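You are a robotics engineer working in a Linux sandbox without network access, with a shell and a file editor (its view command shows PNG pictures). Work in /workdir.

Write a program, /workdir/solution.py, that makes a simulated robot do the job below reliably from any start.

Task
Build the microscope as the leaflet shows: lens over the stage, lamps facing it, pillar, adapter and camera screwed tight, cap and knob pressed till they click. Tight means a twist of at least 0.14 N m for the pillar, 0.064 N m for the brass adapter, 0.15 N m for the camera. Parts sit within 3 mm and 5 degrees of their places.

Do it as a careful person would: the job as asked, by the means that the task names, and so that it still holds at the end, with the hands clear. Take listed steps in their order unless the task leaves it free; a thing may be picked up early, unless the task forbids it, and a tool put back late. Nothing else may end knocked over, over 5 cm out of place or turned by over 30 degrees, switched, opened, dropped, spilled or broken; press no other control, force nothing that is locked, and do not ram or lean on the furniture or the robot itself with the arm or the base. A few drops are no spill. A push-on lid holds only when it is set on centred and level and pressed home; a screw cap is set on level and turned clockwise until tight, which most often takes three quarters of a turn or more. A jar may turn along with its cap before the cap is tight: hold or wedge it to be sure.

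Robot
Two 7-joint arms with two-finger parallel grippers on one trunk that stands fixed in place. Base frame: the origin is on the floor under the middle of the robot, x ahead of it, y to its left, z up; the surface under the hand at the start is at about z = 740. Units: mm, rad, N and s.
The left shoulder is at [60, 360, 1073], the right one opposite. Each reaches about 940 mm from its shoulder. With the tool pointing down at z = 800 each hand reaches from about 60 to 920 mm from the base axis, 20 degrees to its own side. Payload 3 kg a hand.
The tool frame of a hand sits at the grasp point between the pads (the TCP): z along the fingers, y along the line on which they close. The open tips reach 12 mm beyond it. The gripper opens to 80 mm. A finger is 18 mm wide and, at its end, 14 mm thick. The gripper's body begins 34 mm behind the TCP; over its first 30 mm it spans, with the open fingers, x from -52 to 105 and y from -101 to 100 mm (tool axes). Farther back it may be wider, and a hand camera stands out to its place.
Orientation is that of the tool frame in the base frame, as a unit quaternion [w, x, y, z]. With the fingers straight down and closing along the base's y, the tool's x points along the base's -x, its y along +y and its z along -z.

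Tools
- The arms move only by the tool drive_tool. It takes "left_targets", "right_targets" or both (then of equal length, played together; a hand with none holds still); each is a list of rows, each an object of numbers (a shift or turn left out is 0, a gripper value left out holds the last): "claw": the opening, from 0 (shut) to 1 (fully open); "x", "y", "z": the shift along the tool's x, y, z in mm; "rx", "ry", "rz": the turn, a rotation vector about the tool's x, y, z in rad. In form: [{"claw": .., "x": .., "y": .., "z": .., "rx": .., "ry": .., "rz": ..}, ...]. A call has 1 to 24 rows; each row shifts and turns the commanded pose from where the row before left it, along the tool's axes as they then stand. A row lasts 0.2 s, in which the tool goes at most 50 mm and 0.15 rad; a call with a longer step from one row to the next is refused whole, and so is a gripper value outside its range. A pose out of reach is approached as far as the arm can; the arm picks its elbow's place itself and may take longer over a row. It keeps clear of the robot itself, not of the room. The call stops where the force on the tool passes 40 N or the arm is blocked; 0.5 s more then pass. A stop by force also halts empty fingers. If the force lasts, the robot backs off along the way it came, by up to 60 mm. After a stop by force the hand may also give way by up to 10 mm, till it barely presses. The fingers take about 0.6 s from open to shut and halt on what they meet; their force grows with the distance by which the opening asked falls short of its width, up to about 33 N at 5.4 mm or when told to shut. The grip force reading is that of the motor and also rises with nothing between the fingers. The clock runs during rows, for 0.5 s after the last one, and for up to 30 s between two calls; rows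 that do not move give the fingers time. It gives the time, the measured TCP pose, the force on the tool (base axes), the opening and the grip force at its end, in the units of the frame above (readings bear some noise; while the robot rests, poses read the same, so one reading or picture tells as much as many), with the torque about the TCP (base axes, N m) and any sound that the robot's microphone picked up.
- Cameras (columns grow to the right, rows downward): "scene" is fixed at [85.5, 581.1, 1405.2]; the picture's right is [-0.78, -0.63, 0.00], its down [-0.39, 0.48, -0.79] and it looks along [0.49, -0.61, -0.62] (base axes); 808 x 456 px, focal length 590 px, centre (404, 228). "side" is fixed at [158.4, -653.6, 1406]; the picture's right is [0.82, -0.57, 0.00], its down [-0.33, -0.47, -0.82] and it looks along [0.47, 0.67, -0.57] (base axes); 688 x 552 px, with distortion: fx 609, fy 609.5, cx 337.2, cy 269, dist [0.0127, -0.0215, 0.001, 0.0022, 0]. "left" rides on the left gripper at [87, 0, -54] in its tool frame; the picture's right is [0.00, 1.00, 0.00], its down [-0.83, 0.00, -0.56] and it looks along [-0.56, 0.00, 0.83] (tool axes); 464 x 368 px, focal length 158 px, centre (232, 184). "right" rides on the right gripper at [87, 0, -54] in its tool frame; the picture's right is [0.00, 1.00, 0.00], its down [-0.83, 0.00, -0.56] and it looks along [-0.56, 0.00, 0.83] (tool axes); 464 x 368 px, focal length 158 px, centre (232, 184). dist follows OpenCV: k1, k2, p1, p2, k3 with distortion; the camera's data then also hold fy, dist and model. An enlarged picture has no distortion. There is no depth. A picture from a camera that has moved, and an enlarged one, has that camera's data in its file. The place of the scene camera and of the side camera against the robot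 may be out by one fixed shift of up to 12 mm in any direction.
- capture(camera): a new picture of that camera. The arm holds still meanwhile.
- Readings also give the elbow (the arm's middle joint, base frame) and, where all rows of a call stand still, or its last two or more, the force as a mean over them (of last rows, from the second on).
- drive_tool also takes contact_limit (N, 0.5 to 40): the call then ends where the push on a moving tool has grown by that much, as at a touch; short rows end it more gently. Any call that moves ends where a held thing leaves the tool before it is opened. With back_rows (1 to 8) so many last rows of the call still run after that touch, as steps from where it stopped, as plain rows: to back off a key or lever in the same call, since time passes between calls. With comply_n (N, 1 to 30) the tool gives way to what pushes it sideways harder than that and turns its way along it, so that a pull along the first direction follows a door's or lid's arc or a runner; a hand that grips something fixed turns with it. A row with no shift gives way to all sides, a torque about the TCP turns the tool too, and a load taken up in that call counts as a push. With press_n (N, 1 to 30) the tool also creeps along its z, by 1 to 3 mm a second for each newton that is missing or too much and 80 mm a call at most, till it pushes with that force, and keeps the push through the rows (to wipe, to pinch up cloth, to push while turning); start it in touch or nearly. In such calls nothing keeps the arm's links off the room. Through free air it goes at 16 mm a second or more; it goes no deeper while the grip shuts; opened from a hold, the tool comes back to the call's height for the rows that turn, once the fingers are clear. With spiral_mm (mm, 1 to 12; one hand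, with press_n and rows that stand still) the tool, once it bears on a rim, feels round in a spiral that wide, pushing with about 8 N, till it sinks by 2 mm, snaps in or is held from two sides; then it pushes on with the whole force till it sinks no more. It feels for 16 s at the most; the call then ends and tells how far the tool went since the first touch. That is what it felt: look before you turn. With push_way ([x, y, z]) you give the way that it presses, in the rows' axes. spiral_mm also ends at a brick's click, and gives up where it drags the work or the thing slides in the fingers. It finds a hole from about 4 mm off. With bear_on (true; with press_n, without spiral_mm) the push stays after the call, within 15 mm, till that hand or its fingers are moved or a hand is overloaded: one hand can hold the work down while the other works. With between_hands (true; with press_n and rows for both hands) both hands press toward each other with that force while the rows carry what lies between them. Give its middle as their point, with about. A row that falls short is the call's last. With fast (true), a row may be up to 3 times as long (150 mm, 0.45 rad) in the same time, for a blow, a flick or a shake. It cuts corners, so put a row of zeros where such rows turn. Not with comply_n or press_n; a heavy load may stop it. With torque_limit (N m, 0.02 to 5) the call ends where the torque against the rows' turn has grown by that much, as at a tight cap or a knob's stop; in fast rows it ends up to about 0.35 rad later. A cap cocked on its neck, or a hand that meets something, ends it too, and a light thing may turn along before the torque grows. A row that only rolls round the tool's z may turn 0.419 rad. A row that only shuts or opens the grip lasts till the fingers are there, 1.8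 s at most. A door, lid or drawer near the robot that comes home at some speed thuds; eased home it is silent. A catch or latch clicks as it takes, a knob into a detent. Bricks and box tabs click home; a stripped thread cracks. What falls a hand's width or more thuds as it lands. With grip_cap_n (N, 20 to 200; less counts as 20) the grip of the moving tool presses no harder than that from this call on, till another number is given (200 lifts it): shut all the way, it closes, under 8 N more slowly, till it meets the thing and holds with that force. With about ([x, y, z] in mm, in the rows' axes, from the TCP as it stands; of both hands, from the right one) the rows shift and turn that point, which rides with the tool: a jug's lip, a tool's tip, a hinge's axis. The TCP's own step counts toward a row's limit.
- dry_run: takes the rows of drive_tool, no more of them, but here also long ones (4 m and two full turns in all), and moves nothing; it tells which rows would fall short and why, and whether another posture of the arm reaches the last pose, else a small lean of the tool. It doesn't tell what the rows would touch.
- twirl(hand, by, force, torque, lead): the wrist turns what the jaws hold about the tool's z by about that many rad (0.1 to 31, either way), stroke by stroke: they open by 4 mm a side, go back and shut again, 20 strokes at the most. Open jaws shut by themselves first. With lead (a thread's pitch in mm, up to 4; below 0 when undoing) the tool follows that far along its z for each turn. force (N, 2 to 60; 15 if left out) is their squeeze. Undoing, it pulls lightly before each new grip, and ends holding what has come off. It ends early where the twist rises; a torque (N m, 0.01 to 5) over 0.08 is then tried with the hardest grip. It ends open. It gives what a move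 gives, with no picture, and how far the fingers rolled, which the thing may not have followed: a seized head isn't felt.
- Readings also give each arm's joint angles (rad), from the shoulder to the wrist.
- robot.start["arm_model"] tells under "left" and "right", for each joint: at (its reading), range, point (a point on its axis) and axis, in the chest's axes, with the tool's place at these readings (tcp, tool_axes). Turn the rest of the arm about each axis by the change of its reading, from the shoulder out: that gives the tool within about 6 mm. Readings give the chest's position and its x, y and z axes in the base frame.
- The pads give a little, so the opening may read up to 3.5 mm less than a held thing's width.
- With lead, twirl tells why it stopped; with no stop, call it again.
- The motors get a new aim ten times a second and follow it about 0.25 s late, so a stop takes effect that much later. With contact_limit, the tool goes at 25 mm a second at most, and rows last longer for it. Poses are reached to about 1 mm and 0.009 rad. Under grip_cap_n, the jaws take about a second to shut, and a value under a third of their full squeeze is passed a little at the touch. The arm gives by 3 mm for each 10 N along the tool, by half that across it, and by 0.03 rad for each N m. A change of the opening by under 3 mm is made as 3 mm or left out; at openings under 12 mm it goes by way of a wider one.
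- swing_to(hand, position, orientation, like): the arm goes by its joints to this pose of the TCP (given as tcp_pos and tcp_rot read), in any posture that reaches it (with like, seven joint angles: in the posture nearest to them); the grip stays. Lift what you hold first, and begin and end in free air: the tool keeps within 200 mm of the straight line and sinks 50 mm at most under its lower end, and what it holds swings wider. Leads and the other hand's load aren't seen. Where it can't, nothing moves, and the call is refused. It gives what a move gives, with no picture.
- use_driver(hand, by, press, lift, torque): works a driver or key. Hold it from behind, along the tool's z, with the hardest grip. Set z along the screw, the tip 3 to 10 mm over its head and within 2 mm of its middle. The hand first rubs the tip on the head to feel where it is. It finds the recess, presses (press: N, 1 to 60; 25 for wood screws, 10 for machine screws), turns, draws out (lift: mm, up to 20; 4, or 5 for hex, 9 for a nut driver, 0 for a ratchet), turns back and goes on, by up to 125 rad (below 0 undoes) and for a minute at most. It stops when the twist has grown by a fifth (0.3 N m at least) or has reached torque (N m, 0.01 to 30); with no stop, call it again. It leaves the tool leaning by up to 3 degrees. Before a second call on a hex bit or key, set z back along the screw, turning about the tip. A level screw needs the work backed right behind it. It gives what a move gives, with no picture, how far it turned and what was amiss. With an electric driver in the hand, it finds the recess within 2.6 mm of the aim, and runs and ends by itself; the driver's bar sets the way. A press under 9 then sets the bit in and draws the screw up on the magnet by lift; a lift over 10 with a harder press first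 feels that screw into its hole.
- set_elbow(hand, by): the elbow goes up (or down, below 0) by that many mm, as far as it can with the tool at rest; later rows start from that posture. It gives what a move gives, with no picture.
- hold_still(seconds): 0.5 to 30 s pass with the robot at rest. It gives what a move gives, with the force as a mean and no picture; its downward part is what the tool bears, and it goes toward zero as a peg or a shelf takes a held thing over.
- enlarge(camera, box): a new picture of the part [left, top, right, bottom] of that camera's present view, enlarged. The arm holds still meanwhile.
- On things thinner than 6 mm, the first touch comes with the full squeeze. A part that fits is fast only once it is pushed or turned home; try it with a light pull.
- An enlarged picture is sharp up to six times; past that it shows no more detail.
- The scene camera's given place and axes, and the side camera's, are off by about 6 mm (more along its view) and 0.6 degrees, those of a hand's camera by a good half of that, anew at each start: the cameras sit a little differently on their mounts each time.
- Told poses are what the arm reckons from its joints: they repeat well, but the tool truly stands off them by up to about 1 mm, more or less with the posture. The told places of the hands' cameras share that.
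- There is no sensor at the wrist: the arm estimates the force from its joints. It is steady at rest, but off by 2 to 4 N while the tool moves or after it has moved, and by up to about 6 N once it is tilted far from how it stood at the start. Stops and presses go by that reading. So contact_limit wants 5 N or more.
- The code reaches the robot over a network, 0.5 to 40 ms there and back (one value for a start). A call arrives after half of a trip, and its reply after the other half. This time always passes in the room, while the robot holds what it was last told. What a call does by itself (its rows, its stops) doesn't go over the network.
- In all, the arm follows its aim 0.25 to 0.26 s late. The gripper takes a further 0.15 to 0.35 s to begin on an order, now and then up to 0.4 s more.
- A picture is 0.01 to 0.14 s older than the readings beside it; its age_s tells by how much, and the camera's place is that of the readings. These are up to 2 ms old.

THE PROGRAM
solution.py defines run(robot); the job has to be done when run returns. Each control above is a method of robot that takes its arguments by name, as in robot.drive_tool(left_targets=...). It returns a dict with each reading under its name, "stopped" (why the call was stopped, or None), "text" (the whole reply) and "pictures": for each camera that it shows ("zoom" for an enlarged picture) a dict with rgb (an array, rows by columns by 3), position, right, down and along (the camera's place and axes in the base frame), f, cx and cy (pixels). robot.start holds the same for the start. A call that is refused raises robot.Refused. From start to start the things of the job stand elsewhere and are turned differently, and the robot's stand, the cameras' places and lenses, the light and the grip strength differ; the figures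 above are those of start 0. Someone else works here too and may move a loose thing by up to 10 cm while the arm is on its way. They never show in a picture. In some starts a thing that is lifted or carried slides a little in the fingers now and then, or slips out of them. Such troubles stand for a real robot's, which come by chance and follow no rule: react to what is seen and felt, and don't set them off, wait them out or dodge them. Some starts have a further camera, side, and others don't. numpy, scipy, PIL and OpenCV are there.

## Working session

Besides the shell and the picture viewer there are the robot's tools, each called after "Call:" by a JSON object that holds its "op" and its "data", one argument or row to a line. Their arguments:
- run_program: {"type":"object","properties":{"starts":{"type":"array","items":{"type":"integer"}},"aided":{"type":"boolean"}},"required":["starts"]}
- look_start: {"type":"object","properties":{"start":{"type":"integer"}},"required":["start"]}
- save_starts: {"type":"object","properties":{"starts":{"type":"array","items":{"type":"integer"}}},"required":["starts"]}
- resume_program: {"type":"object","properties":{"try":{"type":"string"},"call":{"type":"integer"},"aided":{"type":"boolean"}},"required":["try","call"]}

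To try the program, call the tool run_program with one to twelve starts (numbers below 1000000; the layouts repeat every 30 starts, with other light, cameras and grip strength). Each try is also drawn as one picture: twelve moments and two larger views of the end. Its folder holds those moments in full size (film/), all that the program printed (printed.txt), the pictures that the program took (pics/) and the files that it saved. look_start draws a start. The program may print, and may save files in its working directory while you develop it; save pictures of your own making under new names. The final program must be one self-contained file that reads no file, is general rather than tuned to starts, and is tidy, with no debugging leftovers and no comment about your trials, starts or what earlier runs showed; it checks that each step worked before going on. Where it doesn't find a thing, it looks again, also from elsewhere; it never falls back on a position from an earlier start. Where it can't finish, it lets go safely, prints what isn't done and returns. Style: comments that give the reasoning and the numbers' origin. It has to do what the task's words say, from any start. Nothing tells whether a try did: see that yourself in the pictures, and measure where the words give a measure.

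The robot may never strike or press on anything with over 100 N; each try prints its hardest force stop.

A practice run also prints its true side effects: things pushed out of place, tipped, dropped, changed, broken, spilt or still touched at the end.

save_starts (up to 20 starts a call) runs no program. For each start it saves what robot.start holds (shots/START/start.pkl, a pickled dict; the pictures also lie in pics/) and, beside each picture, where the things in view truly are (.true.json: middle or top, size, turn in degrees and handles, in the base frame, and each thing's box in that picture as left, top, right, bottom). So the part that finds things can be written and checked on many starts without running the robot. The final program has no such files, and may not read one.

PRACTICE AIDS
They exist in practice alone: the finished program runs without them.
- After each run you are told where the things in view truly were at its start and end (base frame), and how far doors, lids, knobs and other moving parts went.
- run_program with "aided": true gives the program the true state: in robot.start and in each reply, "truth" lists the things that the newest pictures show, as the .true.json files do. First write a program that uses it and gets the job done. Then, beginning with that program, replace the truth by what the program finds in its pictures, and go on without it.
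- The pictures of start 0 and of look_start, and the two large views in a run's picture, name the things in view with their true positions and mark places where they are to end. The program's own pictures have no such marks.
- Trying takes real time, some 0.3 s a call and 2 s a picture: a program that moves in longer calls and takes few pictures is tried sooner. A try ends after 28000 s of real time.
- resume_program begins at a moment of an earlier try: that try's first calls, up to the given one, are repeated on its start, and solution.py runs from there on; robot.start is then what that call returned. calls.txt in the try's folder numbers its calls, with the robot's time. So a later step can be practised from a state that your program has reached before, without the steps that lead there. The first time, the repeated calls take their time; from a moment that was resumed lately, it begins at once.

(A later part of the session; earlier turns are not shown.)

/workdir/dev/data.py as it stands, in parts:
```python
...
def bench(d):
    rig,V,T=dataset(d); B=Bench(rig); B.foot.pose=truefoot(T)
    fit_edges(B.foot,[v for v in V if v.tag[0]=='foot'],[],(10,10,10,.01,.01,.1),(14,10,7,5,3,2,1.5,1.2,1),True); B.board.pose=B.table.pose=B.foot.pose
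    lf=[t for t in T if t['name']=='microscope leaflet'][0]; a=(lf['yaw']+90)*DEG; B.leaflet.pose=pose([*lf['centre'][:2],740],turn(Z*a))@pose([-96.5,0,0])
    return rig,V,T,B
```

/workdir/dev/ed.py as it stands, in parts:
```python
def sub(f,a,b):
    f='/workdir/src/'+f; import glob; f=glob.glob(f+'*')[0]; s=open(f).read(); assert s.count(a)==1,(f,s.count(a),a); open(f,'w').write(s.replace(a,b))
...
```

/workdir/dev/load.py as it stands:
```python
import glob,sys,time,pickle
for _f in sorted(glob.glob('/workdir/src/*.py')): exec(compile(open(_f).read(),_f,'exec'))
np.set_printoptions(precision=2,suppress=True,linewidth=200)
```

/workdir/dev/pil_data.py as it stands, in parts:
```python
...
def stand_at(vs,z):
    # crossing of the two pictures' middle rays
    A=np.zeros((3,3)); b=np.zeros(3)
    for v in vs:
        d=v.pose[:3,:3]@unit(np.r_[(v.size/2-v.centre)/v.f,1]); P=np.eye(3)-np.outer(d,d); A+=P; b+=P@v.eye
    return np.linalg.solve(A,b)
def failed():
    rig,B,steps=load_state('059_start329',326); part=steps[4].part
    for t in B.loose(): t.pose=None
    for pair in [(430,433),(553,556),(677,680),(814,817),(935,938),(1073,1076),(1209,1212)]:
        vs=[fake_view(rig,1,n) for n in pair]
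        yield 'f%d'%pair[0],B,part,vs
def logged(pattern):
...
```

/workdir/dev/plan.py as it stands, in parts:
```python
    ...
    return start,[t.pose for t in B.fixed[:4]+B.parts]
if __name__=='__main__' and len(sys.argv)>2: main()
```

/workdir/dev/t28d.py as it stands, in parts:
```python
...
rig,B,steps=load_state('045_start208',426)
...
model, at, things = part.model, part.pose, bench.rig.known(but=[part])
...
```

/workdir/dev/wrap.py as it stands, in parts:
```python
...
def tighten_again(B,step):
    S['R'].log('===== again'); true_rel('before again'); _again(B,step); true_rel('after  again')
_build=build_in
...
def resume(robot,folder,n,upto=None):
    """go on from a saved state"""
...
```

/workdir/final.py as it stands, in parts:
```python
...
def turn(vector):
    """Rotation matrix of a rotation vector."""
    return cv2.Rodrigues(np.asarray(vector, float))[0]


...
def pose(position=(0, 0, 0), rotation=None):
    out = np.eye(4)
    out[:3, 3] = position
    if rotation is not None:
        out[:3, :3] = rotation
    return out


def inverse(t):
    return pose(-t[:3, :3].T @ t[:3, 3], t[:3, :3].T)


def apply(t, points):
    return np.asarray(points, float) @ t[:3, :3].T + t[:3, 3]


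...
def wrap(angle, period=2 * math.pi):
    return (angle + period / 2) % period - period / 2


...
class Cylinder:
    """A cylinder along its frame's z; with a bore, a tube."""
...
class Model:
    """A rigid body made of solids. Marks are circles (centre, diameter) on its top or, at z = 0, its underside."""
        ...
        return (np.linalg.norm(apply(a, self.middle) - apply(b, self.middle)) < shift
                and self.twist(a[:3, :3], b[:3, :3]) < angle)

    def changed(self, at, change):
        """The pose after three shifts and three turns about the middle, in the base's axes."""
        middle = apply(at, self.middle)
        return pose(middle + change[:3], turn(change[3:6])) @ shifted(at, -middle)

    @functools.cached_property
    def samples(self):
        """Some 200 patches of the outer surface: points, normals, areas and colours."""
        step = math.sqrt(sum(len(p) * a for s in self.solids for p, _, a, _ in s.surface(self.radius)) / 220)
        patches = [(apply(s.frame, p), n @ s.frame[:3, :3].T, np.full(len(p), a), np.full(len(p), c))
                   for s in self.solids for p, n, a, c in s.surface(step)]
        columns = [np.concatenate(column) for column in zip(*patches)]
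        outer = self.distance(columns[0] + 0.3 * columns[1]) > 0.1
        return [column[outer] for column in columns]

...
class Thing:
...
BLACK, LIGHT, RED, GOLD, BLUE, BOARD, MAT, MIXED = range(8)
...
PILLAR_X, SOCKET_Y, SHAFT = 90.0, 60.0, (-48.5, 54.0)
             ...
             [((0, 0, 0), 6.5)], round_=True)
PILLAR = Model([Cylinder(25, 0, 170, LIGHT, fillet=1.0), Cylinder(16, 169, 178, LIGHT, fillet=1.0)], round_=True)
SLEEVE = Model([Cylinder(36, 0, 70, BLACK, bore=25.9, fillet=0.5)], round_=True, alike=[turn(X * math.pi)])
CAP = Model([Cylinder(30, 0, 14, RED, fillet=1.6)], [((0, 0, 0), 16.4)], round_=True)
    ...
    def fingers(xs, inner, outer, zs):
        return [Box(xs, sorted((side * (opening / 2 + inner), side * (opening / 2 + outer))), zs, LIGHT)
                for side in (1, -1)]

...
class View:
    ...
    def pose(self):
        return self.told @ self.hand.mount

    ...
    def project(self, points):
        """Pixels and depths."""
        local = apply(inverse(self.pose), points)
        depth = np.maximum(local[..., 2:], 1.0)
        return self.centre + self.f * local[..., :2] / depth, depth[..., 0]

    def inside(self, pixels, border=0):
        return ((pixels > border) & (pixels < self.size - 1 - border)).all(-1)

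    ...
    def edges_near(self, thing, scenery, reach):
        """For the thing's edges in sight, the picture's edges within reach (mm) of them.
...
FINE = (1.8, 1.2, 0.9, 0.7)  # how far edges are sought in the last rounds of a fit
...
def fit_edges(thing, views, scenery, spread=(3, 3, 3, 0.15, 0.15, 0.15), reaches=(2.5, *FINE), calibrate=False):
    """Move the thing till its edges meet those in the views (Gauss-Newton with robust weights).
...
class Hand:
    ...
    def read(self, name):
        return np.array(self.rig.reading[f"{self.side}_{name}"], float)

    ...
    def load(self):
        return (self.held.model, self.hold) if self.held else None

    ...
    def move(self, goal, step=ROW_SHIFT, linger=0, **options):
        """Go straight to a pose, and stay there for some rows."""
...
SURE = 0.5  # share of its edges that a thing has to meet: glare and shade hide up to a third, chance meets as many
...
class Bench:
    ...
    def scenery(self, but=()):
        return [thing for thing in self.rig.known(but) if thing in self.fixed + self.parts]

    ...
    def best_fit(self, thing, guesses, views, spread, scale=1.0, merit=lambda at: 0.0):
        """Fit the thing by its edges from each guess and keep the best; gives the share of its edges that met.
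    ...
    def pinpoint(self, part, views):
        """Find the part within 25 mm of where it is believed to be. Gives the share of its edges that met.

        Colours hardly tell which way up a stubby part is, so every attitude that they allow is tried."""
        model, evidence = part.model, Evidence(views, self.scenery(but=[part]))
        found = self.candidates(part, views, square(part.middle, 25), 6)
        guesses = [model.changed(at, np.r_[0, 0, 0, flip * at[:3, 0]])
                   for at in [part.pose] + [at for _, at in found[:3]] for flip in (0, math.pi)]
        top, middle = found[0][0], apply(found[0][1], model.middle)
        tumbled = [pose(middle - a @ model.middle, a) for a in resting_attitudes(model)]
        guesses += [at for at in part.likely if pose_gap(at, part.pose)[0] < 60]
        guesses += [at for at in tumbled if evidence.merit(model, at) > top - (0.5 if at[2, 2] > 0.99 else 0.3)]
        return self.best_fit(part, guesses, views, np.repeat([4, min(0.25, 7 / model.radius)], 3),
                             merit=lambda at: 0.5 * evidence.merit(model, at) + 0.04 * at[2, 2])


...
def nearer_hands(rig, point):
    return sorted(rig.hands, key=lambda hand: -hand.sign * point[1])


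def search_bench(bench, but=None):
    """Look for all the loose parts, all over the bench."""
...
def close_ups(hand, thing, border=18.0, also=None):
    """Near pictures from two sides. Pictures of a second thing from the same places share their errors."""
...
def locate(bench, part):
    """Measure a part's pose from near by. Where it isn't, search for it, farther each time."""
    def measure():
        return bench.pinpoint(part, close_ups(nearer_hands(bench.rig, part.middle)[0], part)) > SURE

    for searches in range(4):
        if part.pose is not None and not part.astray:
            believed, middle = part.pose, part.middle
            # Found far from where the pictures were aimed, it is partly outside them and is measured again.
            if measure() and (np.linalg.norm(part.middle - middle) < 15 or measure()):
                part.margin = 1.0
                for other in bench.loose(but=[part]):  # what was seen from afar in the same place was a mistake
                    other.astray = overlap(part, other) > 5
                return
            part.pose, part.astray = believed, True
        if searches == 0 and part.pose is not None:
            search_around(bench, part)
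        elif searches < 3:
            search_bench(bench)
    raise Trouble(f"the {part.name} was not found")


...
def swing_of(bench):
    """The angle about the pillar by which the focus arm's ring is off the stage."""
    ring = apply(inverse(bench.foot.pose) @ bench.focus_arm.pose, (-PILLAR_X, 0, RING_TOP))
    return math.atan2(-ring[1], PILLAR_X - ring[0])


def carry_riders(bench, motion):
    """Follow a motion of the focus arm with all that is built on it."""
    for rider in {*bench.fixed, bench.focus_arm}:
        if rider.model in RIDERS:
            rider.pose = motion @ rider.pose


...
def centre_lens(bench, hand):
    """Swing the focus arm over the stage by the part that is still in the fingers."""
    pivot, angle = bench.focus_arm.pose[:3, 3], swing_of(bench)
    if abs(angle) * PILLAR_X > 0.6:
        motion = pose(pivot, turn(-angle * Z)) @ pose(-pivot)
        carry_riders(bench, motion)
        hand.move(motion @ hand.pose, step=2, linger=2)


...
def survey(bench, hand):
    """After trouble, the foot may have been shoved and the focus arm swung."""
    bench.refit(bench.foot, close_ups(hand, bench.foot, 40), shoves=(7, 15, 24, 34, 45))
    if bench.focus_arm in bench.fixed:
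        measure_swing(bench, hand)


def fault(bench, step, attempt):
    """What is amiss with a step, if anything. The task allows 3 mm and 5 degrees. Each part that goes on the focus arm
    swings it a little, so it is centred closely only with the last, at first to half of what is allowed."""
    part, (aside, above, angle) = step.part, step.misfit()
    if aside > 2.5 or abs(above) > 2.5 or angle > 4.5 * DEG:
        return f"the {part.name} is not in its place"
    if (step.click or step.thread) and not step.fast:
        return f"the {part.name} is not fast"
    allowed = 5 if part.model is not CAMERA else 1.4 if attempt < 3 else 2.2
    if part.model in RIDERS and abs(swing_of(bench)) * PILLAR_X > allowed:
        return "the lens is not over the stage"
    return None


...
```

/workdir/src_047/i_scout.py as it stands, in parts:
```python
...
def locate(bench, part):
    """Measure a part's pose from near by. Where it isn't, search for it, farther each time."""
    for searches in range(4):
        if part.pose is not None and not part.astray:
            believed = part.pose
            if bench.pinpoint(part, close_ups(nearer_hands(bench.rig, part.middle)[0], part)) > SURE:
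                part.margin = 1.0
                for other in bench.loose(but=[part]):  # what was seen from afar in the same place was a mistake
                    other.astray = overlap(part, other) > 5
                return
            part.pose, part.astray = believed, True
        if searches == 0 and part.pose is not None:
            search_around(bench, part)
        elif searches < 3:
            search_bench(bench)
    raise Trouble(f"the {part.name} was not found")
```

View /tmp/m.png

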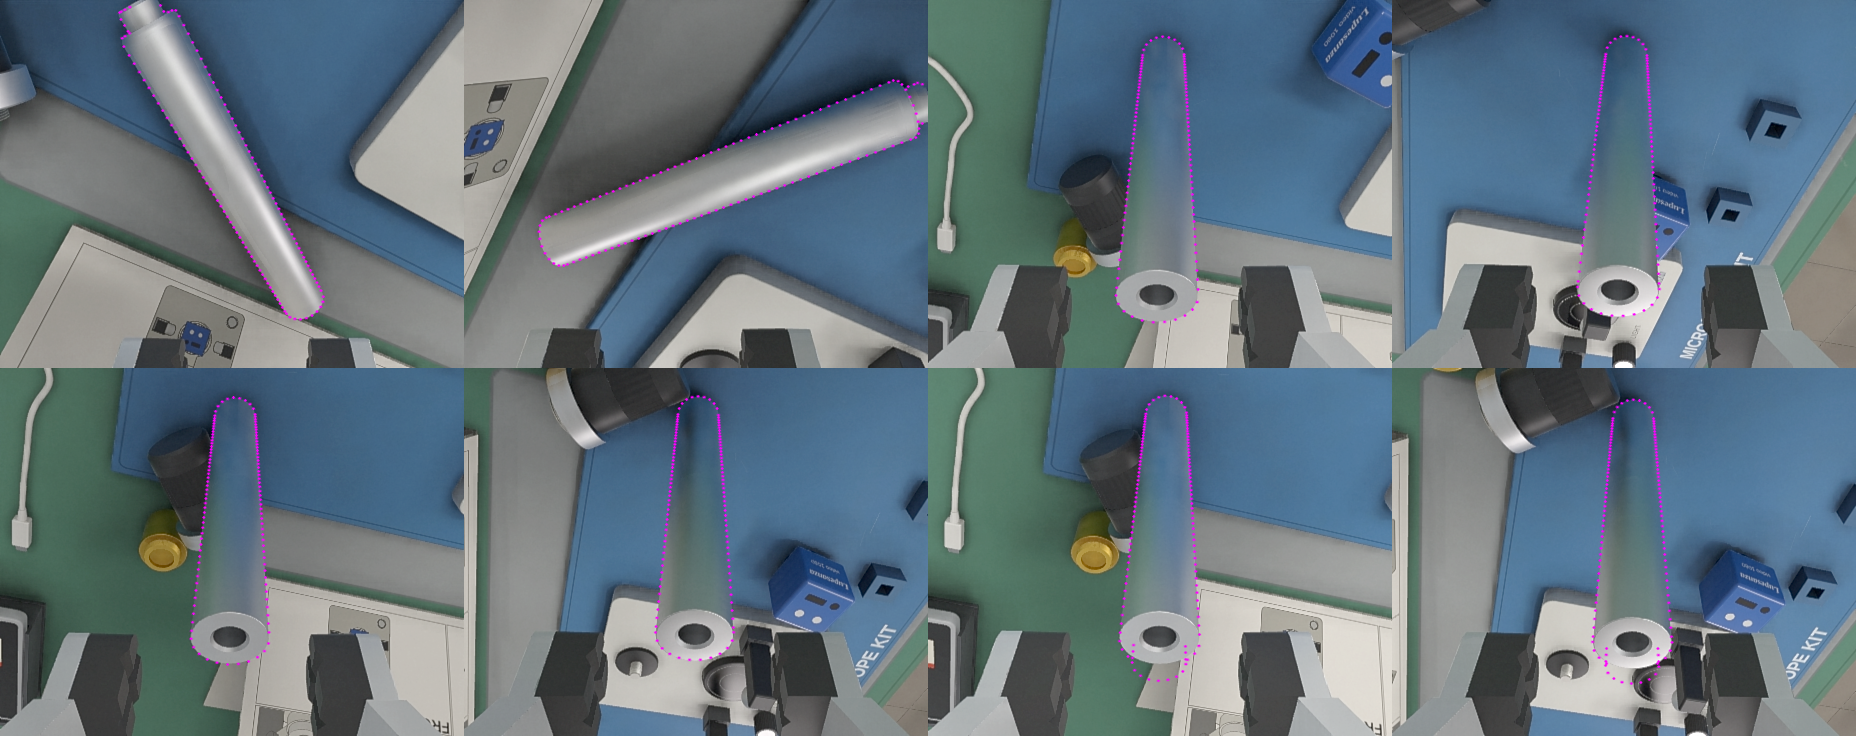

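```bash
cd /workdir; cat > /tmp/t2.py <<'E'
exec(open('/workdir/dev/pil_data.py').read())
res=pickle.load(open('/tmp/failed.pkl','rb'))
def ends(B,part,views,w=1.0):
    others=B.scenery(but=[part]); out=[]
    for at in (part.pose, part.pose@pose(170*Z,turn(X*math.pi))):
        part.pose=at; s,_=fit_edges(part,views,others,np.repeat([1,0.01],3),FINE); tot=0;cnt=0
        for view in views:
            points,_,gaps,clarity,_=view.edges_near(part,others,1.5)
            k=np.abs(apply(inverse(part.pose),points)[:,2]-85)>83
            tot+=(clarity*np.exp(-(gaps/w)**2)-0.5)[k].sum(); cnt+=k.sum()
        out.append((tot,cnt,s,part.pose))
    return out
if __name__=='__main__':
  for name,B,part,vs in failed():
    for d in (0,10.5,11,11.5,12,12.5):
        PILLAR.marks=[((0,0,0),d)] if d else []
        part.pose=res[name]; o=ends(B,part,vs)
        print(name,d,' | '.join('%.1f/%d s%.2f z%.1f'%(t,c,s,p[2,2]) for t,c,s,p in o))
E
OMP_NUM_THREADS=1 python3 /tmp/t2.py
```

```text
f430 0 21.2/52 s0.93 z0.0 | 12.0/60 s0.87 z-0.0
f430 10.5 21.2/52 s0.93 z0.0 | 15.0/72 s0.86 z-0.0
f430 11 21.2/52 s0.93 z0.0 | 15.0/72 s0.86 z-0.0
f430 11.5 21.2/52 s0.93 z0.0 | 14.8/72 s0.86 z-0.0
f430 12 21.2/52 s0.93 z0.0 | 14.7/72 s0.86 z-0.0
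f430 12.5 21.2/52 s0.93 z0.0 | 14.7/72 s0.86 z-0.0
f553 0 15.2/42 s0.82 z-1.0 | 3.1/63 s0.74 z1.0
f553 10.5 17.8/66 s0.77 z-1.0 | 3.1/63 s0.74 z1.0
f553 11 19.3/66 s0.78 z-1.0 | 3.1/63 s0.74 z1.0
f553 11.5 21.3/66 s0.80 z-1.0 | 3.1/63 s0.74 z1.0
f553 12 23.3/66 s0.81 z-1.0 | 3.1/63 s0.74 z1.0
f553 12.5 23.3/66 s0.82 z-1.0 | 3.1/63 s0.74 z1.0
f677 0 16.7/42 s0.85 z-1.0 | 3.2/63 s0.76 z1.0
f677 10.5 20.6/66 s0.80 z-1.0 | 3.2/63 s0.76 z1.0
f677 11 21.6/66 s0.81 z-1.0 | 3.2/63 s0.76 z1.0
f677 11.5 23.3/66 s0.83 z-1.0 | 3.2/63 s0.76 z1.0
f677 12 25.4/66 s0.85 z-1.0 | 3.2/63 s0.76 z1.0
f677 12.5 26.0/66 s0.85 z-1.0 | 3.2/63 s0.76 z1.0
f814 0 3.7/63 s0.77 z1.0 | 13.7/42 s0.84 z-1.0
f814 10.5 3.7/63 s0.77 z1.0 | 15.2/66 s0.80 z-1.0
f814 11 3.7/63 s0.77 z1.0 | 16.8/66 s0.80 z-1.0
f814 11.5 3.7/63 s0.77 z1.0 | 19.0/66 s0.81 z-1.0
f814 12 3.7/63 s0.77 z1.0 | 21.4/66 s0.82 z-1.0
f814 12.5 3.7/63 s0.77 z1.0 | 21.6/66 s0.82 z-1.0
f935 0 4.5/62 s0.77 z1.0 | 17.6/42 s0.85 z-1.0
f935 10.5 4.5/62 s0.77 z1.0 | 19.8/66 s0.80 z-1.0
f935 11 4.5/62 s0.77 z1.0 | 21.2/66 s0.81 z-1.0
f935 11.5 4.5/62 s0.77 z1.0 | 22.9/66 s0.82 z-1.0
f935 12 4.5/62 s0.77 z1.0 | 25.5/66 s0.84 z-1.0
f935 12.5 4.5/62 s0.77 z1.0 | 25.9/66 s0.85 z-1.0
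f1073 0 4.4/62 s0.80 z1.0 | 13.0/42 s0.86 z-1.0
f1073 10.5 4.4/62 s0.80 z1.0 | 13.8/66 s0.81 z-1.0
f1073 11 4.4/62 s0.80 z1.0 | 15.5/66 s0.81 z-1.0
f1073 11.5 4.4/62 s0.80 z1.0 | 17.9/66 s0.83 z-1.0
f1073 12 4.4/62 s0.80 z1.0 | 20.8/66 s0.85 z-1.0
f1073 12.5 4.4/62 s0.80 z1.0 | 21.3/66 s0.85 z-1.0
f1209 0 15.1/42 s0.89 z-1.0 | 1.0/64 s0.79 z1.0
f1209 10.5 18.6/66 s0.84 z-1.0 | 1.0/64 s0.79 z1.0
f1209 11 20.4/66 s0.85 z-1.0 | 1.0/64 s0.79 z1.0
f1209 11.5 22.5/66 s0.86 z-1.0 | 1.0/64 s0.79 z1.0
f1209 12 24.5/66 s0.88 z-1.0 | 1.0/64 s0.79 z1.0
f1209 12.5 25.4/66 s0.89 z-1.0 | 1.0/64 s0.79 z1.0
```

```bash
cd /workdir; cat > /tmp/t3.py <<'E'
__name__='x'
exec(open('/tmp/t2.py').read())
PILLAR.marks=[((0,0,0),12.3)]
for pat in sys.argv[1:]:
  for name,B,part,vs in logged(pat):
    s=B.pinpoint(part,vs); o=ends(B,part,vs)
    print(name,'%.2f'%s,' | '.join('%.1f/%d s%.2f z%.1f'%(t,c,s,p[2,2]) for t,c,s,p in o),'  margin %.1f  %.2f'%(o[0][0]-o[1][0],o[0][2]-o[1][2]),flush=True)
E
(OMP_NUM_THREADS=1 timeout 500 python3 /tmp/t3.py '044_start161' '048_*' > /tmp/a.txt 2>&1 &
OMP_NUM_THREADS=1 timeout 500 python3 /tmp/t3.py '056_*' '05[1-3]_*' > /tmp/b.txt 2>&1; wait); cat /tmp/a.txt /tmp/b.txt
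```

```text
044_start161:412 t0 0.78 9.0/49 s0.78 z1.0 | -5.7/49 s0.72 z-1.0   margin 14.7  0.06
044_start161:448 t0 0.78 16.6/56 s0.78 z1.0 | 4.7/62 s0.74 z-1.0   margin 11.9  0.05
048_start251:668 t0 0.82 11.1/60 s0.82 z1.0 | -3.0/66 s0.75 z-1.0   margin 14.1  0.07
048_start253:386 t0 0.76 15.2/61 s0.76 z1.0 | -7.8/66 s0.66 z-1.0   margin 23.0  0.10
048_start254:377 t0 0.74 11.6/63 s0.74 z1.0 | -6.2/66 s0.66 z-1.0   margin 17.8  0.08
048_start255:322 t0 0.77 12.8/63 s0.77 z1.0 | -6.5/66 s0.68 z-1.0   margin 19.3  0.08
048_start256:358 t0 0.79 15.5/63 s0.79 z1.0 | -5.4/66 s0.70 z-1.0   margin 21.0  0.09
048_start257:294 t0 0.78 19.6/60 s0.78 z1.0 | 2.2/65 s0.70 z-1.0   margin 17.5  0.07
048_start259:333 t0 0.82 16.9/63 s0.82 z1.0 | -1.9/66 s0.74 z-1.0   margin 18.8  0.09
048_start260:386 t0 0.77 14.0/60 s0.77 z1.0 | -7.8/66 s0.68 z-1.0   margin 21.9  0.10
048_start263:343 t0 0.77 18.2/62 s0.77 z1.0 | -5.2/66 s0.67 z-1.0   margin 23.4  0.10
048_start266:550 t0 0.76 14.9/63 s0.76 z1.0 | -5.7/66 s0.68 z-1.0   margin 20.6  0.08
048_start266:584 t96 0.93 17.9/55 s0.93 z-0.1 | 8.0/71 s0.86 z0.1   margin 9.9  0.07
048_start266:682 t0 0.80 15.8/62 s0.80 z1.0 | -5.1/66 s0.70 z-1.0   margin 20.9  0.10
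048_start270:364 t0 0.74 6.5/60 s0.74 z1.0 | -7.5/66 s0.67 z-1.0   margin 14.0  0.07
048_start270:402 t13 0.87 0.2/16 s0.87 z1.0 | 1.8/13 s0.87 z-1.0   margin -1.6  -0.01
048_start300:359 t0 0.81 16.5/63 s0.81 z1.0 | -4.6/66 s0.72 z-1.0   margin 21.1  0.09
056_start600:367 t0 0.82 19.0/60 s0.82 z1.0 | -1.3/66 s0.73 z-1.0   margin 20.3  0.09
056_start602:347 t0 0.83 17.6/60 s0.83 z1.0 | -4.2/66 s0.73 z-1.0   margin 21.8  0.09
056_start603:360 t0 0.84 16.5/64 s0.84 z1.0 | -3.5/66 s0.75 z-1.0   margin 20.0  0.09
056_start605:355 t0 0.71 12.7/60 s0.71 z1.0 | -5.7/66 s0.64 z-1.0   margin 18.4  0.07
056_start605:388 t10 0.81 6.2/22 s0.81 z1.0 | 6.2/22 s0.81 z-1.0   margin -0.0  -0.00
056_start607:402 t0 0.76 13.9/63 s0.76 z1.0 | -7.0/66 s0.68 z-1.0   margin 20.9  0.08
056_start607:450 t0 0.84 23.8/64 s0.84 z1.0 | 3.3/66 s0.74 z-1.0   margin 20.5  0.10
056_start611:381 t0 0.81 10.9/61 s0.81 z1.0 | -6.9/66 s0.73 z-1.0   margin 17.9  0.08
056_start618:355 t0 0.79 15.2/62 s0.79 z1.0 | -2.5/66 s0.71 z-1.0   margin 17.7  0.08
056_start620:418 t0 0.73 11.5/60 s0.73 z1.0 | -11.1/66 s0.64 z-1.0   margin 22.6  0.09
056_start622:371 t0 0.85 17.1/63 s0.85 z1.0 | -2.7/66 s0.75 z-1.0   margin 19.7  0.10
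056_start624:397 t0 0.82 11.1/62 s0.82 z1.0 | -2.4/66 s0.75 z-1.0   margin 13.5  0.06
056_start626:510 t0 0.72 10.5/60 s0.72 z1.0 | -10.7/66 s0.64 z-1.0   margin 21.2  0.09
056_start628:555 t0 0.84 17.8/61 s0.84 z1.0 | -1.8/66 s0.75 z-1.0   margin 19.7  0.08
Traceback (most recent call last):
  File "/tmp/t3.py", line 5, in <module>
    for name,B,part,vs in logged(pat):
                          ~~~~~~^^^^^
  File "<string>", line 26, in logged
  File "<string>", line 8, in load_state
IndexError: list index out of range
```

```bash
cd /workdir; for r in runs/056_start6*; do echo "$r $(grep -E 'swing|centre_lens|not over|===== (camera|again)' $r/log.txt | sed -n '/===== camera/,$p' | sed -E 's/^\[[0-9]+ t[0-9]+\] *//; s/~ swing //; s/centre_lens.*/C/; s/Trouble.*/T/; s/===== camera.*/|/; s/===== again/A/; s/ mm//' | tr '\n' ' ')"; done; cat runs/058_start324/printed.txt | tail -22; sed -n '/===== camera/,$p' runs/056_start624/log.txt | grep -vE "push|refit|TRUE" | tail -50 | cut -c1-150
```

```text
runs/056_start600 | C -1.0 A A | -5.7 T | -5.9 C 0.0 | 0.2 
runs/056_start602 | C -3.3 T | -3.4 C -0.3 A | -3.9 T | -4.0 C 0.2 | 0.2 
runs/056_start603 | | 4.8 C 2.3 T | 2.5 C 1.0 A | -3.7 T | -3.7 C -0.9 | -1.1 
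runs/056_start605 | C 0.5 A | -4.2 T | -4.0 C -0.5 | -0.6 
runs/056_start607 | C -1.8 T | -1.7 C -1.3 A | -2.6 T | -2.8 C -0.9 | -0.9 
runs/056_start611 | C 1.8 T | 1.6 C 1.0 A | 1.2 | 1.2 
runs/056_start618 | C -0.4 A A | -2.6 T | -2.5 C -0.2 | -0.1 
runs/056_start620 | C -0.6 A | -1.8 T | -1.8 C -0.1 | -0.2 
runs/056_start622 | | 0.4 C -0.0 A | -0.3 | -0.4 
runs/056_start624 | C -2.6 T | -2.7 C -1.6 T | -1.9 C -1.5 T | -1.3 -1.2 A | -1.4 | -1.3 
runs/056_start626 | C -1.6 T | -1.4 C -0.1 A | -1.7 T | -1.7 C 0.1 | 0.1 
runs/056_start628 | C -0.5 A | -2.8 T | -2.9 C 0.1 | 0.2 
The lamp is 0.6 mm aside, 0.3 mm above and 0.9 degrees off its seat.
The knob is 0.5 mm aside, 0.2 mm above and 0.7 degrees off its seat.
The pillar is 0.4 mm aside, -0.3 mm above and 0.0 degrees off its seat.
The sleeve is 0.2 mm aside, -0.3 mm above and 0.3 degrees off its seat.
The focus arm is 0.6 mm aside, 1.0 mm above and 1.8 degrees off its seat.
The cap is 0.2 mm aside, -1.0 mm above and 0.4 degrees off its seat.
The lens is 0.5 mm aside, 0.0 mm above and 0.3 degrees off its seat.
The adapter is 0.3 mm aside, 0.2 mm above and 0.5 degrees off its seat.
The camera is 0.0 mm aside, -1.2 mm above and 1.3 degrees off its seat.
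The camera is 0.6 mm aside, -0.9 mm above and 0.1 degrees off its seat.
Trouble: the lens is not over the stage.
The camera is 0.5 mm aside, -0.9 mm above and 0.2 degrees off its seat.
Trouble: the lens is not over the stage.
The camera is 0.6 mm aside, -0.8 mm above and 0.3 degrees off its seat.
Trouble: the lens is not over the stage.
The camera is 0.3 mm aside, -0.8 mm above and 0.4 degrees off its seat.
The lamp is 0.3 mm aside, 0.1 mm above and 0.8 degrees off its seat.
The lamp is 0.4 mm aside, 0.2 mm above and 0.3 degrees off its seat.
The camera is 0.6 mm aside, -1.1 mm above and 0.2 degrees off its seat.
Trouble: the lens is not over the stage.
The camera is 0.2 mm aside, -0.9 mm above and 1.6 degrees off its seat.
The microscope is built.
[1437 t1975]    ~ sight_rider camera [ 0.6 -0.1 -1.3] [ 0.   0.1 -0. ] 0.72
[1446 t1989]    ! l [629.9 -61.4 931.7] F [-2.  2.  4.] w43.9 stopped in row 3 (left hand): the torque grew by the amount asked; the 
[1453 t1997]    ! l [630.3 -62.7 931.6] F [-1. -1.  5.] w43.9 stopped in row 2 (left hand): the torque grew by the amount asked; the 
[1463 t2008] centre_lens l
[1483 t2033]    ~ swing -2.6 mm
[1491 t2042] The camera is 0.2 mm aside, -0.9 mm above and 0.5 degrees off its seat.
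[1491 t2042] Trouble: the lens is not over the stage.
[1491 t2042] ===== camera cpu158
[1491 t2042] survey r
[1511 t2074]    ~ swing -2.7 mm
[1517 t2082] locate camera [630.5 -62.5 915.3] t2 -> 
[1517 t2082] regrip camera [630.5 -62.5 915.3] t2
[1517 t2082] take camera [630.5 -62.5 915.3] t2 r tilt0 z37 lean2 yaw-13 o14 c0.0
[1521 t2091]    ~ glance camera [ 0.2  0.1 -0.1] [ 0.   0.  -0.1] 0.78
[1524 t2097] centre_lens r
[1545 t2124]    ~ swing -1.6 mm
[1553 t2133] The camera is 0.5 mm aside, -1.1 mm above and 1.0 degrees off its seat.
[1553 t2133] Trouble: the lens is not over the stage.
[1553 t2133] ===== camera cpu173
[1553 t2133] survey r
[1571 t2161]    ~ swing -1.9 mm
[1577 t2170] locate camera [630.8 -64.3 915.1] t2 -> 
[1577 t2170] regrip camera [630.8 -64.3 915.1] t2
[1577 t2170] take camera [630.8 -64.3 915.1] t2 r tilt0 z37 lean2 yaw-11 o14 c0.0
[1581 t2179]    ~ glance camera [ 0.2  0.2 -0.1] [ 0.   0.  -0.1] 0.79
[1584 t2184] centre_lens r
[1604 t2211]    ~ swing -1.5 mm
[1612 t2220] The camera is 0.4 mm aside, -1.1 mm above and 0.8 degrees off its seat.
[1612 t2220] Trouble: the lens is not over the stage.
[1612 t2220] ===== camera cpu187
[1612 t2220] survey r
[1630 t2249]    ~ swing -1.3 mm
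[1636 t2258] locate camera [631.  -64.7 915.2] t1 -> 
[1645 t2274]    ~ swing -1.2 mm
[1653 t2283] The camera is 0.3 mm aside, -0.9 mm above and 0.9 degrees off its seat.
[1653 t2283] ===== again
[1656 t2283] take pillar [722.2 -65.4 856.5] t0 r tilt0 z138 lean75 yaw-65 o14 c0.1
[1662 t2292]    ~ glance pillar [ 0.6  0.1 -0. ] [-0.  0. -0.] 0.70
[1674 t2305] ===== camera cpu203
[1686 t2321]    ~ swing -1.4 mm
[1694 t2330] The camera is 0.4 mm aside, -1.0 mm above and 1.0 degrees off its seat.
[1694 t2330] ===== lamp cpu207
[1704 t2345] The lamp is 0.1 mm aside, 0.4 mm above and 0.5 degrees off its seat.
[1704 t2345] ===== lamp cpu209
[1714 t2356] The lamp is 0.1 mm aside, -0.1 mm above and 0.4 degrees off its seat.
[1714 t2356] ===== camera cpu210
[1723 t2368]    ~ swing -1.3 mm
[1731 t2377] The camera is 0.5 mm aside, -1.2 mm above and 0.8 degrees off its seat.
[1733 t2382] The microscope is built.
[1736 t2382] end cpu214
```

```bash
cd /workdir; cat dev/ed.py; cat > /tmp/e.py <<'E'
exec(open('/workdir/dev/ed.py').read())
sub('c_','''PILLAR = Model([Cylinder(25, 0, 170, LIGHT, fillet=1.0), Cylinder(16, 169, 178, LIGHT, fillet=1.0)], round_=True)''',
'''PILLAR = Model([Cylinder(25, 0, 170, LIGHT, fillet=1.0), Cylinder(16, 169, 178, LIGHT, fillet=1.0)],
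               [((0, 0, 0), 12.3)], round_=True)''')
sub('d_','''    @functools.cached_property
    def chances(self):''','''    def takes_in(self, thing):
        return self.inside(self.project(apply(thing.pose, thing.model.shell))[0]).all()

    @functools.cached_property
    def chances(self):''')
sub('h_','''        return self.best_fit(part, guesses, views, np.repeat([4, min(0.25, 7 / model.radius)], 3),
                             merit=lambda at: 0.5 * evidence.merit(model, at) + 0.04 * at[2, 2])
''','''        share = self.best_fit(part, guesses, views, np.repeat([4, min(0.25, 7 / model.radius)], 3),
                              merit=lambda at: 0.5 * evidence.merit(model, at) + 0.04 * at[2, 2])
        if model is PILLAR:
            self.tell_ends(part, views)
        return share

    def tell_ends(self, pillar, views):
        """The pillar's long sides outweigh its ends in a fit, so the ends alone decide which way round it is. Spigot
        and bore have some 20 edge samples in a view; a lead of 4 keeps the present pose if they are out of sight."""
        others, fits = self.scenery(but=[pillar]), []
        for pillar.pose, score in ((pillar.pose, 4), (pillar.pose @ pose(170 * Z, turn(X * math.pi)), 0)):
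            fit_edges(pillar, views, others, np.repeat([1, 0.01], 3), FINE)
            for view in views:
                points, _, gaps, clarity, _ = view.edges_near(pillar, others, 1.5)
                heights = apply(inverse(pillar.pose), points)[:, 2]
                score += (clarity * np.exp(-gaps ** 2) - 0.5)[(heights < 2) | (heights > 168)].sum()
            fits.append((score, pillar.pose))
        pillar.pose = max(fits, key=lambda fit: fit[0])[1]
''')
sub('i_','''    def measure():
        return bench.pinpoint(part, close_ups(nearer_hands(bench.rig, part.middle)[0], part)) > SURE

''','''    def measure():
        for _ in range(2):  # again if it is far from where the pictures were aimed, or partly outside them
            middle, views = part.middle, close_ups(nearer_hands(bench.rig, part.middle)[0], part)
            if bench.pinpoint(part, views) <= SURE:
                return False
            if math.dist(part.middle, middle) < 15 and all(view.takes_in(part) for view in views):
                break
        return True

''')
sub('i_','''            believed, middle = part.pose, part.middle
            # Found far from where the pictures were aimed, it is partly outside them and is measured again.
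            if measure() and (np.linalg.norm(part.middle - middle) < 15 or measure()):
''','''            believed = part.pose
            if measure():
''')
sub('o_','''    """Swing the focus arm over the stage by the part that is still in the fingers."""
    pivot, angle = bench.focus_arm.pose[:3, 3], swing_of(bench)
    if abs(angle) * PILLAR_X > 0.6:
        motion = pose(pivot, turn(-angle * Z)) @ pose(-pivot)
        carry_riders(bench, motion)
        hand.move(motion @ hand.pose, step=2, linger=2)
''','''    """Swing the focus arm over the stage by the part that is still in the fingers. The arm may lag by the lens's play
    in its ring, so the hand goes on by half of that."""
    pivot, angle, play = bench.focus_arm.pose[:3, 3], swing_of(bench), 1.2 / PILLAR_X
    if abs(angle) > play / 2:
        wanted, farther = (pose(pivot, turn(-(angle + math.copysign(extra, angle)) * Z)) @ pose(-pivot)
                           for extra in (0, play / 2))
        carry_riders(bench, wanted)
        hand.move(farther @ hand.pose, step=2, linger=2)
''')
sub('o_','1.4 if attempt < 3 else 2.2','1.4 if attempt < 5 else 2.2')
E
python3 /tmp/e.py; awk 'length>120' src/*.py; cat > /tmp/t4.py <<'E'
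exec(open('/workdir/dev/pil_data.py').read())
if sys.argv[1]=='f':
  for rep in range(3):
   for name,B,part,vs in failed():
    B.rig.random=np.random.default_rng(rep)
    c=stand_at(vs,0); c[2]=837 if name!='f430' else 760
    part.pose=pose(c-89*Z); part.likely=[]
    s=B.pinpoint(part,vs); print(name,'%.2f'%s,part.middle,part.pose[:3,2],[bool(v.takes_in(part)) for v in vs],flush=True)
else:
  for pat in sys.argv[1:]:
   for name,B,part,vs in logged(pat):
    s=B.pinpoint(part,vs); print(name,'%.2f'%s,part.middle,part.pose[:3,2],[bool(v.takes_in(part)) for v in vs],flush=True)
E
(OMP_NUM_THREADS=1 timeout 500 python3 /tmp/t4.py f > /tmp/a.txt 2>&1 &
OMP_NUM_THREADS=1 timeout 500 python3 /tmp/t4.py '044_start161' '048_*' '056_*' > /tmp/b.txt 2>&1; wait); cat /tmp/a.txt /tmp/b.txt
```

```text
def sub(f,a,b):
    f='/workdir/src/'+f; import glob; f=glob.glob(f+'*')[0]; s=open(f).read(); assert s.count(a)==1,(f,s.count(a),a); open(f,'w').write(s.replace(a,b))
def cut(f,a,b,new):
    "replace from a up to (not including) b; b None = end"
    import glob; f=glob.glob('/workdir/src/'+f+'*')[0]; s=open(f).read(); assert s.count(a)==1,(f,s.count(a),a); i=s.index(a); j=len(s) if b is None else s.index(b,i+1); open(f,'w').write(s[:i]+new+s[j:])
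f430 0.93 [735.89 -80.26 760.61] [-0.58 -0.81  0.  ] [False, False]
f553 0.82 [ 606.24 -203.63  837.39] [-0.  0. -1.] [True, True]
f677 0.86 [ 677.16 -202.63  837.21] [-0.  0. -1.] [True, True]
f814 0.86 [ 674.63 -203.81  837.25] [-0.  0. -1.] [True, True]
f935 0.85 [ 675.05 -204.73  837.16] [-0.  0. -1.] [True, True]
f1073 0.89 [ 691.31 -202.32  837.09] [-0.  0. -1.] [True, True]
f1209 0.87 [ 676.27 -198.96  837.19] [-0.  0. -1.] [True, True]
f430 0.93 [735.9  -80.24 760.61] [-0.58 -0.81  0.  ] [False, False]
f553 0.81 [ 606.24 -203.63  837.39] [-0.  0. -1.] [True, True]
f677 0.86 [ 677.16 -202.63  837.21] [-0.  0. -1.] [True, True]
f814 0.86 [ 674.63 -203.81  837.25] [-0.  0. -1.] [True, True]
f935 0.85 [ 675.05 -204.73  837.16] [-0.  0. -1.] [True, True]
f1073 0.89 [ 691.31 -202.32  837.09] [-0.  0. -1.] [True, True]
f1209 0.87 [ 676.27 -198.96  837.19] [-0.  0. -1.] [True, True]
f430 0.93 [735.9  -80.24 760.61] [-0.58 -0.81  0.  ] [False, False]
f553 0.82 [ 606.24 -203.63  837.39] [-0.  0. -1.] [True, True]
f677 0.86 [ 677.16 -202.63  837.21] [-0.  0. -1.] [True, True]
f814 0.86 [ 674.63 -203.81  837.25] [-0.  0. -1.] [True, True]
f935 0.86 [ 675.05 -204.73  837.15] [-0.  0. -1.] [True, True]
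f1073 0.88 [ 691.3  -202.32  837.08] [-0.  0. -1.] [True, True]
f1209 0.89 [ 676.27 -198.95  837.16] [-0.  0. -1.] [True, True]
044_start161:412 t0 0.78 [743.11 114.68 836.38] [ 0. -0.  1.] [True, True]
044_start161:448 t0 0.78 [728.21 -15.96 862.33] [0. 0. 1.] [True, True]
048_start251:668 t0 0.82 [743.78 115.67 837.32] [0. 0. 1.] [True, True]
048_start253:386 t0 0.76 [691.96 165.95 837.03] [-0. -0.  1.] [True, True]
048_start254:377 t0 0.74 [693.99 113.89 837.28] [ 0. -0.  1.] [True, True]
048_start255:322 t0 0.77 [593.2  164.31 837.13] [0. 0. 1.] [True, True]
048_start256:358 t0 0.79 [692.43 165.55 837.47] [ 0. -0.  1.] [True, True]
048_start257:294 t0 0.78 [693.47 167.27 836.92] [0. 0. 1.] [True, True]
048_start259:333 t0 0.82 [693.97  65.69 837.42] [0. 0. 1.] [True, True]
048_start260:386 t0 0.77 [693.57 215.43 838.16] [-0.  0.  1.] [True, True]
048_start263:343 t0 0.77 [692.62 115.7  837.67] [0. 0. 1.] [True, True]
048_start266:550 t0 0.76 [692.16 165.78 836.95] [0. 0. 1.] [True, True]
048_start266:584 t96 0.93 [679.25 162.64 767.89] [-0.51  0.85 -0.1 ] [True, True]
048_start266:682 t0 0.80 [621.27 175.39 837.08] [0. 0. 1.] [True, True]
048_start270:364 t0 0.74 [692.85 115.8  836.41] [0. 0. 1.] [True, True]
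048_start270:402 t13 0.87 [693.91 134.14 830.98] [0.04 0.22 0.98] [True, True]
048_start300:359 t0 0.81 [693.64 114.68 837.4 ] [ 0. -0.  1.] [True, True]
056_start600:367 t0 0.82 [692.14 115.73 837.41] [0. 0. 1.] [True, True]
056_start602:347 t0 0.83 [592.75 215.73 837.38] [-0.  0.  1.] [True, True]
056_start603:360 t0 0.84 [792.41 265.29 836.67] [-0.  0.  1.] [True, True]
056_start605:355 t0 0.71 [593.12 214.44 836.78] [0.01 0.   1.  ] [True, True]
056_start605:388 t10 0.81 [583.32 202.77 838.86] [-0.1  -0.14  0.98] [True, True]
056_start607:402 t0 0.76 [743.27 114.09 836.57] [-0. -0.  1.] [True, True]
056_start607:450 t0 0.84 [720.35 -15.18 862.65] [ 0. -0.  1.] [True, True]
056_start611:381 t0 0.81 [742.96 115.92 836.8 ] [ 0. -0.  1.] [True, True]
056_start618:355 t0 0.79 [593.05 114.24 837.3 ] [0. 0. 1.] [True, True]
056_start620:418 t0 0.73 [692.31 215.69 836.36] [ 0. -0.  1.] [True, True]
056_start622:371 t0 0.85 [642.05 214.48 836.91] [0. 0. 1.] [True, True]
056_start624:397 t0 0.82 [743.06  65.29 836.67] [ 0. -0.  1.] [True, True]
056_start626:510 t0 0.72 [692.42 164.95 837.21] [-0.  0.  1.] [True, True]
056_start628:555 t0 0.84 [642.17 215.46 836.78] [0. 0. 1.] [True, True]
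```

```bash
cd /workdir; sed -n 405,418p runs/058_start329/calls.txt; sed -n 540,556p runs/058_start329/calls.txt; cat > solution.py <<'E'
exec(open('/workdir/dev/wrap.py').read())
_restore=restore
def restore(B,st):
    _restore(B,st); survey(B,B.rig.hands[0]); search_bench(B)
def run(robot): resume(robot,'059_start329',326,5)
E
```

```text
405 560.8 s enlarge
406 561.6 s drive_tool
407 562.7 s drive_tool
408 565.3 s swing_to
409 566.4 s hold_still
410 566.4 s enlarge
411 567.2 s drive_tool
412 570.5 s drive_tool
413 572.8 s drive_tool
414 574.3 s drive_tool
415 575.4 s hold_still
416 576.6 s drive_tool
417 577.7 s drive_tool
418 580.3 s swing_to
540 879.2 s enlarge
541 880.0 s drive_tool
542 883.1 s drive_tool
543 884.3 s hold_still
544 884.3 s enlarge
545 884.4 s enlarge
546 885.2 s drive_tool
547 886.6 s drive_tool
548 903.7 s drive_tool
549 904.9 s drive_tool
550 906.0 s drive_tool
551 923.0 s drive_tool
552 924.1 s drive_tool
553 925.3 s drive_tool
554 942.5 s drive_tool
555 943.6 s drive_tool
556 944.4 s drive_tool
```

Call:
{"op": "resume_program", "data": {
  "try": "058_start329",
  "call": 414
}}

```text
start 329: the program ran to its end; ended at 1018 s after 291 calls; force stops 0; side effects: none; picture: runs/060_start329/film.png
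truly, at the start (base frame, mm): stage disc middle [493.0, 175.0, 761.0], turned -90.0 degrees; lamp middle [441.0, -112.0, 757.0], turned 95.0 degrees; lamp middle [724.0, -291.0, 770.0], turned -177.0 degrees; height sleeve middle [707.0, 289.0, 783.0], turned 103.0 degrees; focus arm middle [579.0, 250.0, 765.0], turned -90.0 degrees; zoom lens middle [790.0, 88.0, 773.0], turned 128.0 degrees; dimmer knob middle [547.0, 338.0, 756.0], turned -142.0 degrees; pillar middle [693.0, 165.0, 837.0], turned -90.0 degrees; pillar cap middle [438.0, -244.0, 753.0], turned -138.0 degrees; brass adapter middle [787.0, -227.0, 758.0], turned -8.0 degrees; camera middle [562.0, -95.0, 771.0], turned 167.0 degrees; white charging lead middle [717.0, -360.0, 742.0]; microscope foot middle [608.0, 35.0, 764.0], turned -90.0 degrees; small flat plug middle [816.0, -334.0, 744.0], turned -90.0 degrees; microscope work board middle [593.0, 35.0, 751.0], turned -90.0 degrees; wide plug middle [817.0, -386.0, 744.0], turned -90.0 degrees
truly, at the end (base frame, mm): stage disc middle [591.0, 47.0, 765.0], turned -55.0 degrees; lamp middle [599.0, 99.0, 796.0], turned -98.0 degrees; lamp middle [584.0, -4.0, 796.0], turned 82.0 degrees; height sleeve middle [707.0, 289.0, 783.0], turned 103.0 degrees; focus arm middle [579.0, 250.0, 765.0], turned -90.0 degrees; zoom lens middle [658.0, -153.0, 771.0], turned 153.0 degrees; dimmer knob middle [551.0, 108.0, 775.0], turned 15.0 degrees; pillar middle [680.0, 35.0, 857.0], turned -32.0 degrees; pillar cap middle [437.0, -244.0, 753.0], turned -138.0 degrees; brass adapter middle [787.0, -227.0, 758.0], turned -8.0 degrees; camera middle [562.0, -95.0, 771.0], turned 167.0 degrees
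```

```bash
cd /workdir; grep -vE "push|TRUE|  !" runs/060_start329/log.txt | cut -c1-160 | head -40; sed -n 418,440p runs/058_start329/calls.txt | tr '\n' ';'; ls runs/058_start329/pics | grep png | sed -n '/^39/,/^45/p' | tr '\n' ' '
```

```text
[0 t0] survey l
[8 t589]    ~ refit foot [0. 0. 0.] [0. 0. 0.] 0.46
[8 t589] search_bench
[59 t659] ===== pillar cpu29
[69 t692] locate pillar [681.4  35.8 864. ] t0 -> 
[69 t692] take pillar [681.4  35.8 864. ] t0 l tilt0 z156 lean0 yaw4 o14 c0.0
[74 t700]    ~ glance pillar [-0.2 -0.1 -0.2] [ 0.  0. -0.] 0.87
[81 t709]    ~ check_hold pillar [ 0.   0.8 -0.4] [ 0. -0. -0.] 0.72
[81 t709] insert l pillar [681.5  36.5 907.2] t0
[84 t711]    ~ check_hold pillar [-0.1  0.3 -0.3] [0.1 0.3 0. ] 0.78
[88 t716]    ~ check_hold pillar [0.8 0.6 0.8] [ 0.3 -0.1 -0. ] 0.83
[89 t716]    ~ refit foot [11.6  9.1 -0.4] [ 0.  0. -8.] 0.86
[92 t720]    ~ check_hold pillar [-0.3 -0.1  0.2] [-0.1  0.   0. ] 0.85
[93 t720]    ~ refit foot [-0. -0. -0.] [-0. -0.  0.] 0.90
[95 t722] lower l pillar [680.6  35.8 864.1] t0 6.00 -> 1.00
[95 t722] screw l pillar [680.6  35.8 864.1] t0
[289 t1013]    ~ refit foot [-0.  -0.2  0.3] [0. 0. 0.] 0.82
[289 t1013] The pillar is 0.1 mm aside, 0.1 mm above and 0.1 degrees off its seat.
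[291 t1018] end
418 580.3 s swing_to;419 581.9 s swing_to;420 584.6 s swing_to;421 586.0 s swing_to;422 587.2 s hold_still;423 587.2 s enlarge;424 587.3 s enlarge;425 592.2 s swing_to;426 593.3 s hold_still;427 593.4 s enlarge;428 594.1 s drive_tool;429 597.1 s drive_tool;430 598.2 s hold_still;431 598.3 s enlarge;432 598.3 s enlarge;433 600.7 s enlarge;434 601.5 s drive_tool;435 602.6 s hold_still;436 602.7 s enlarge;437 602.8 s enlarge;438 605.9 s drive_tool;439 608.6 s swing_to;440 609.8 s hold_still;391_zoom.png 394_zoom.png 400_zoom.png 407_zoom.png 411_zoom.png 414_zoom.png 418_zoom.png 421_zoom.png 424_zoom.png 430_zoom.png 433_zoom.png 438_zoom.png 445_zoom.png 449_zoom.png 454_zoom.png 
```

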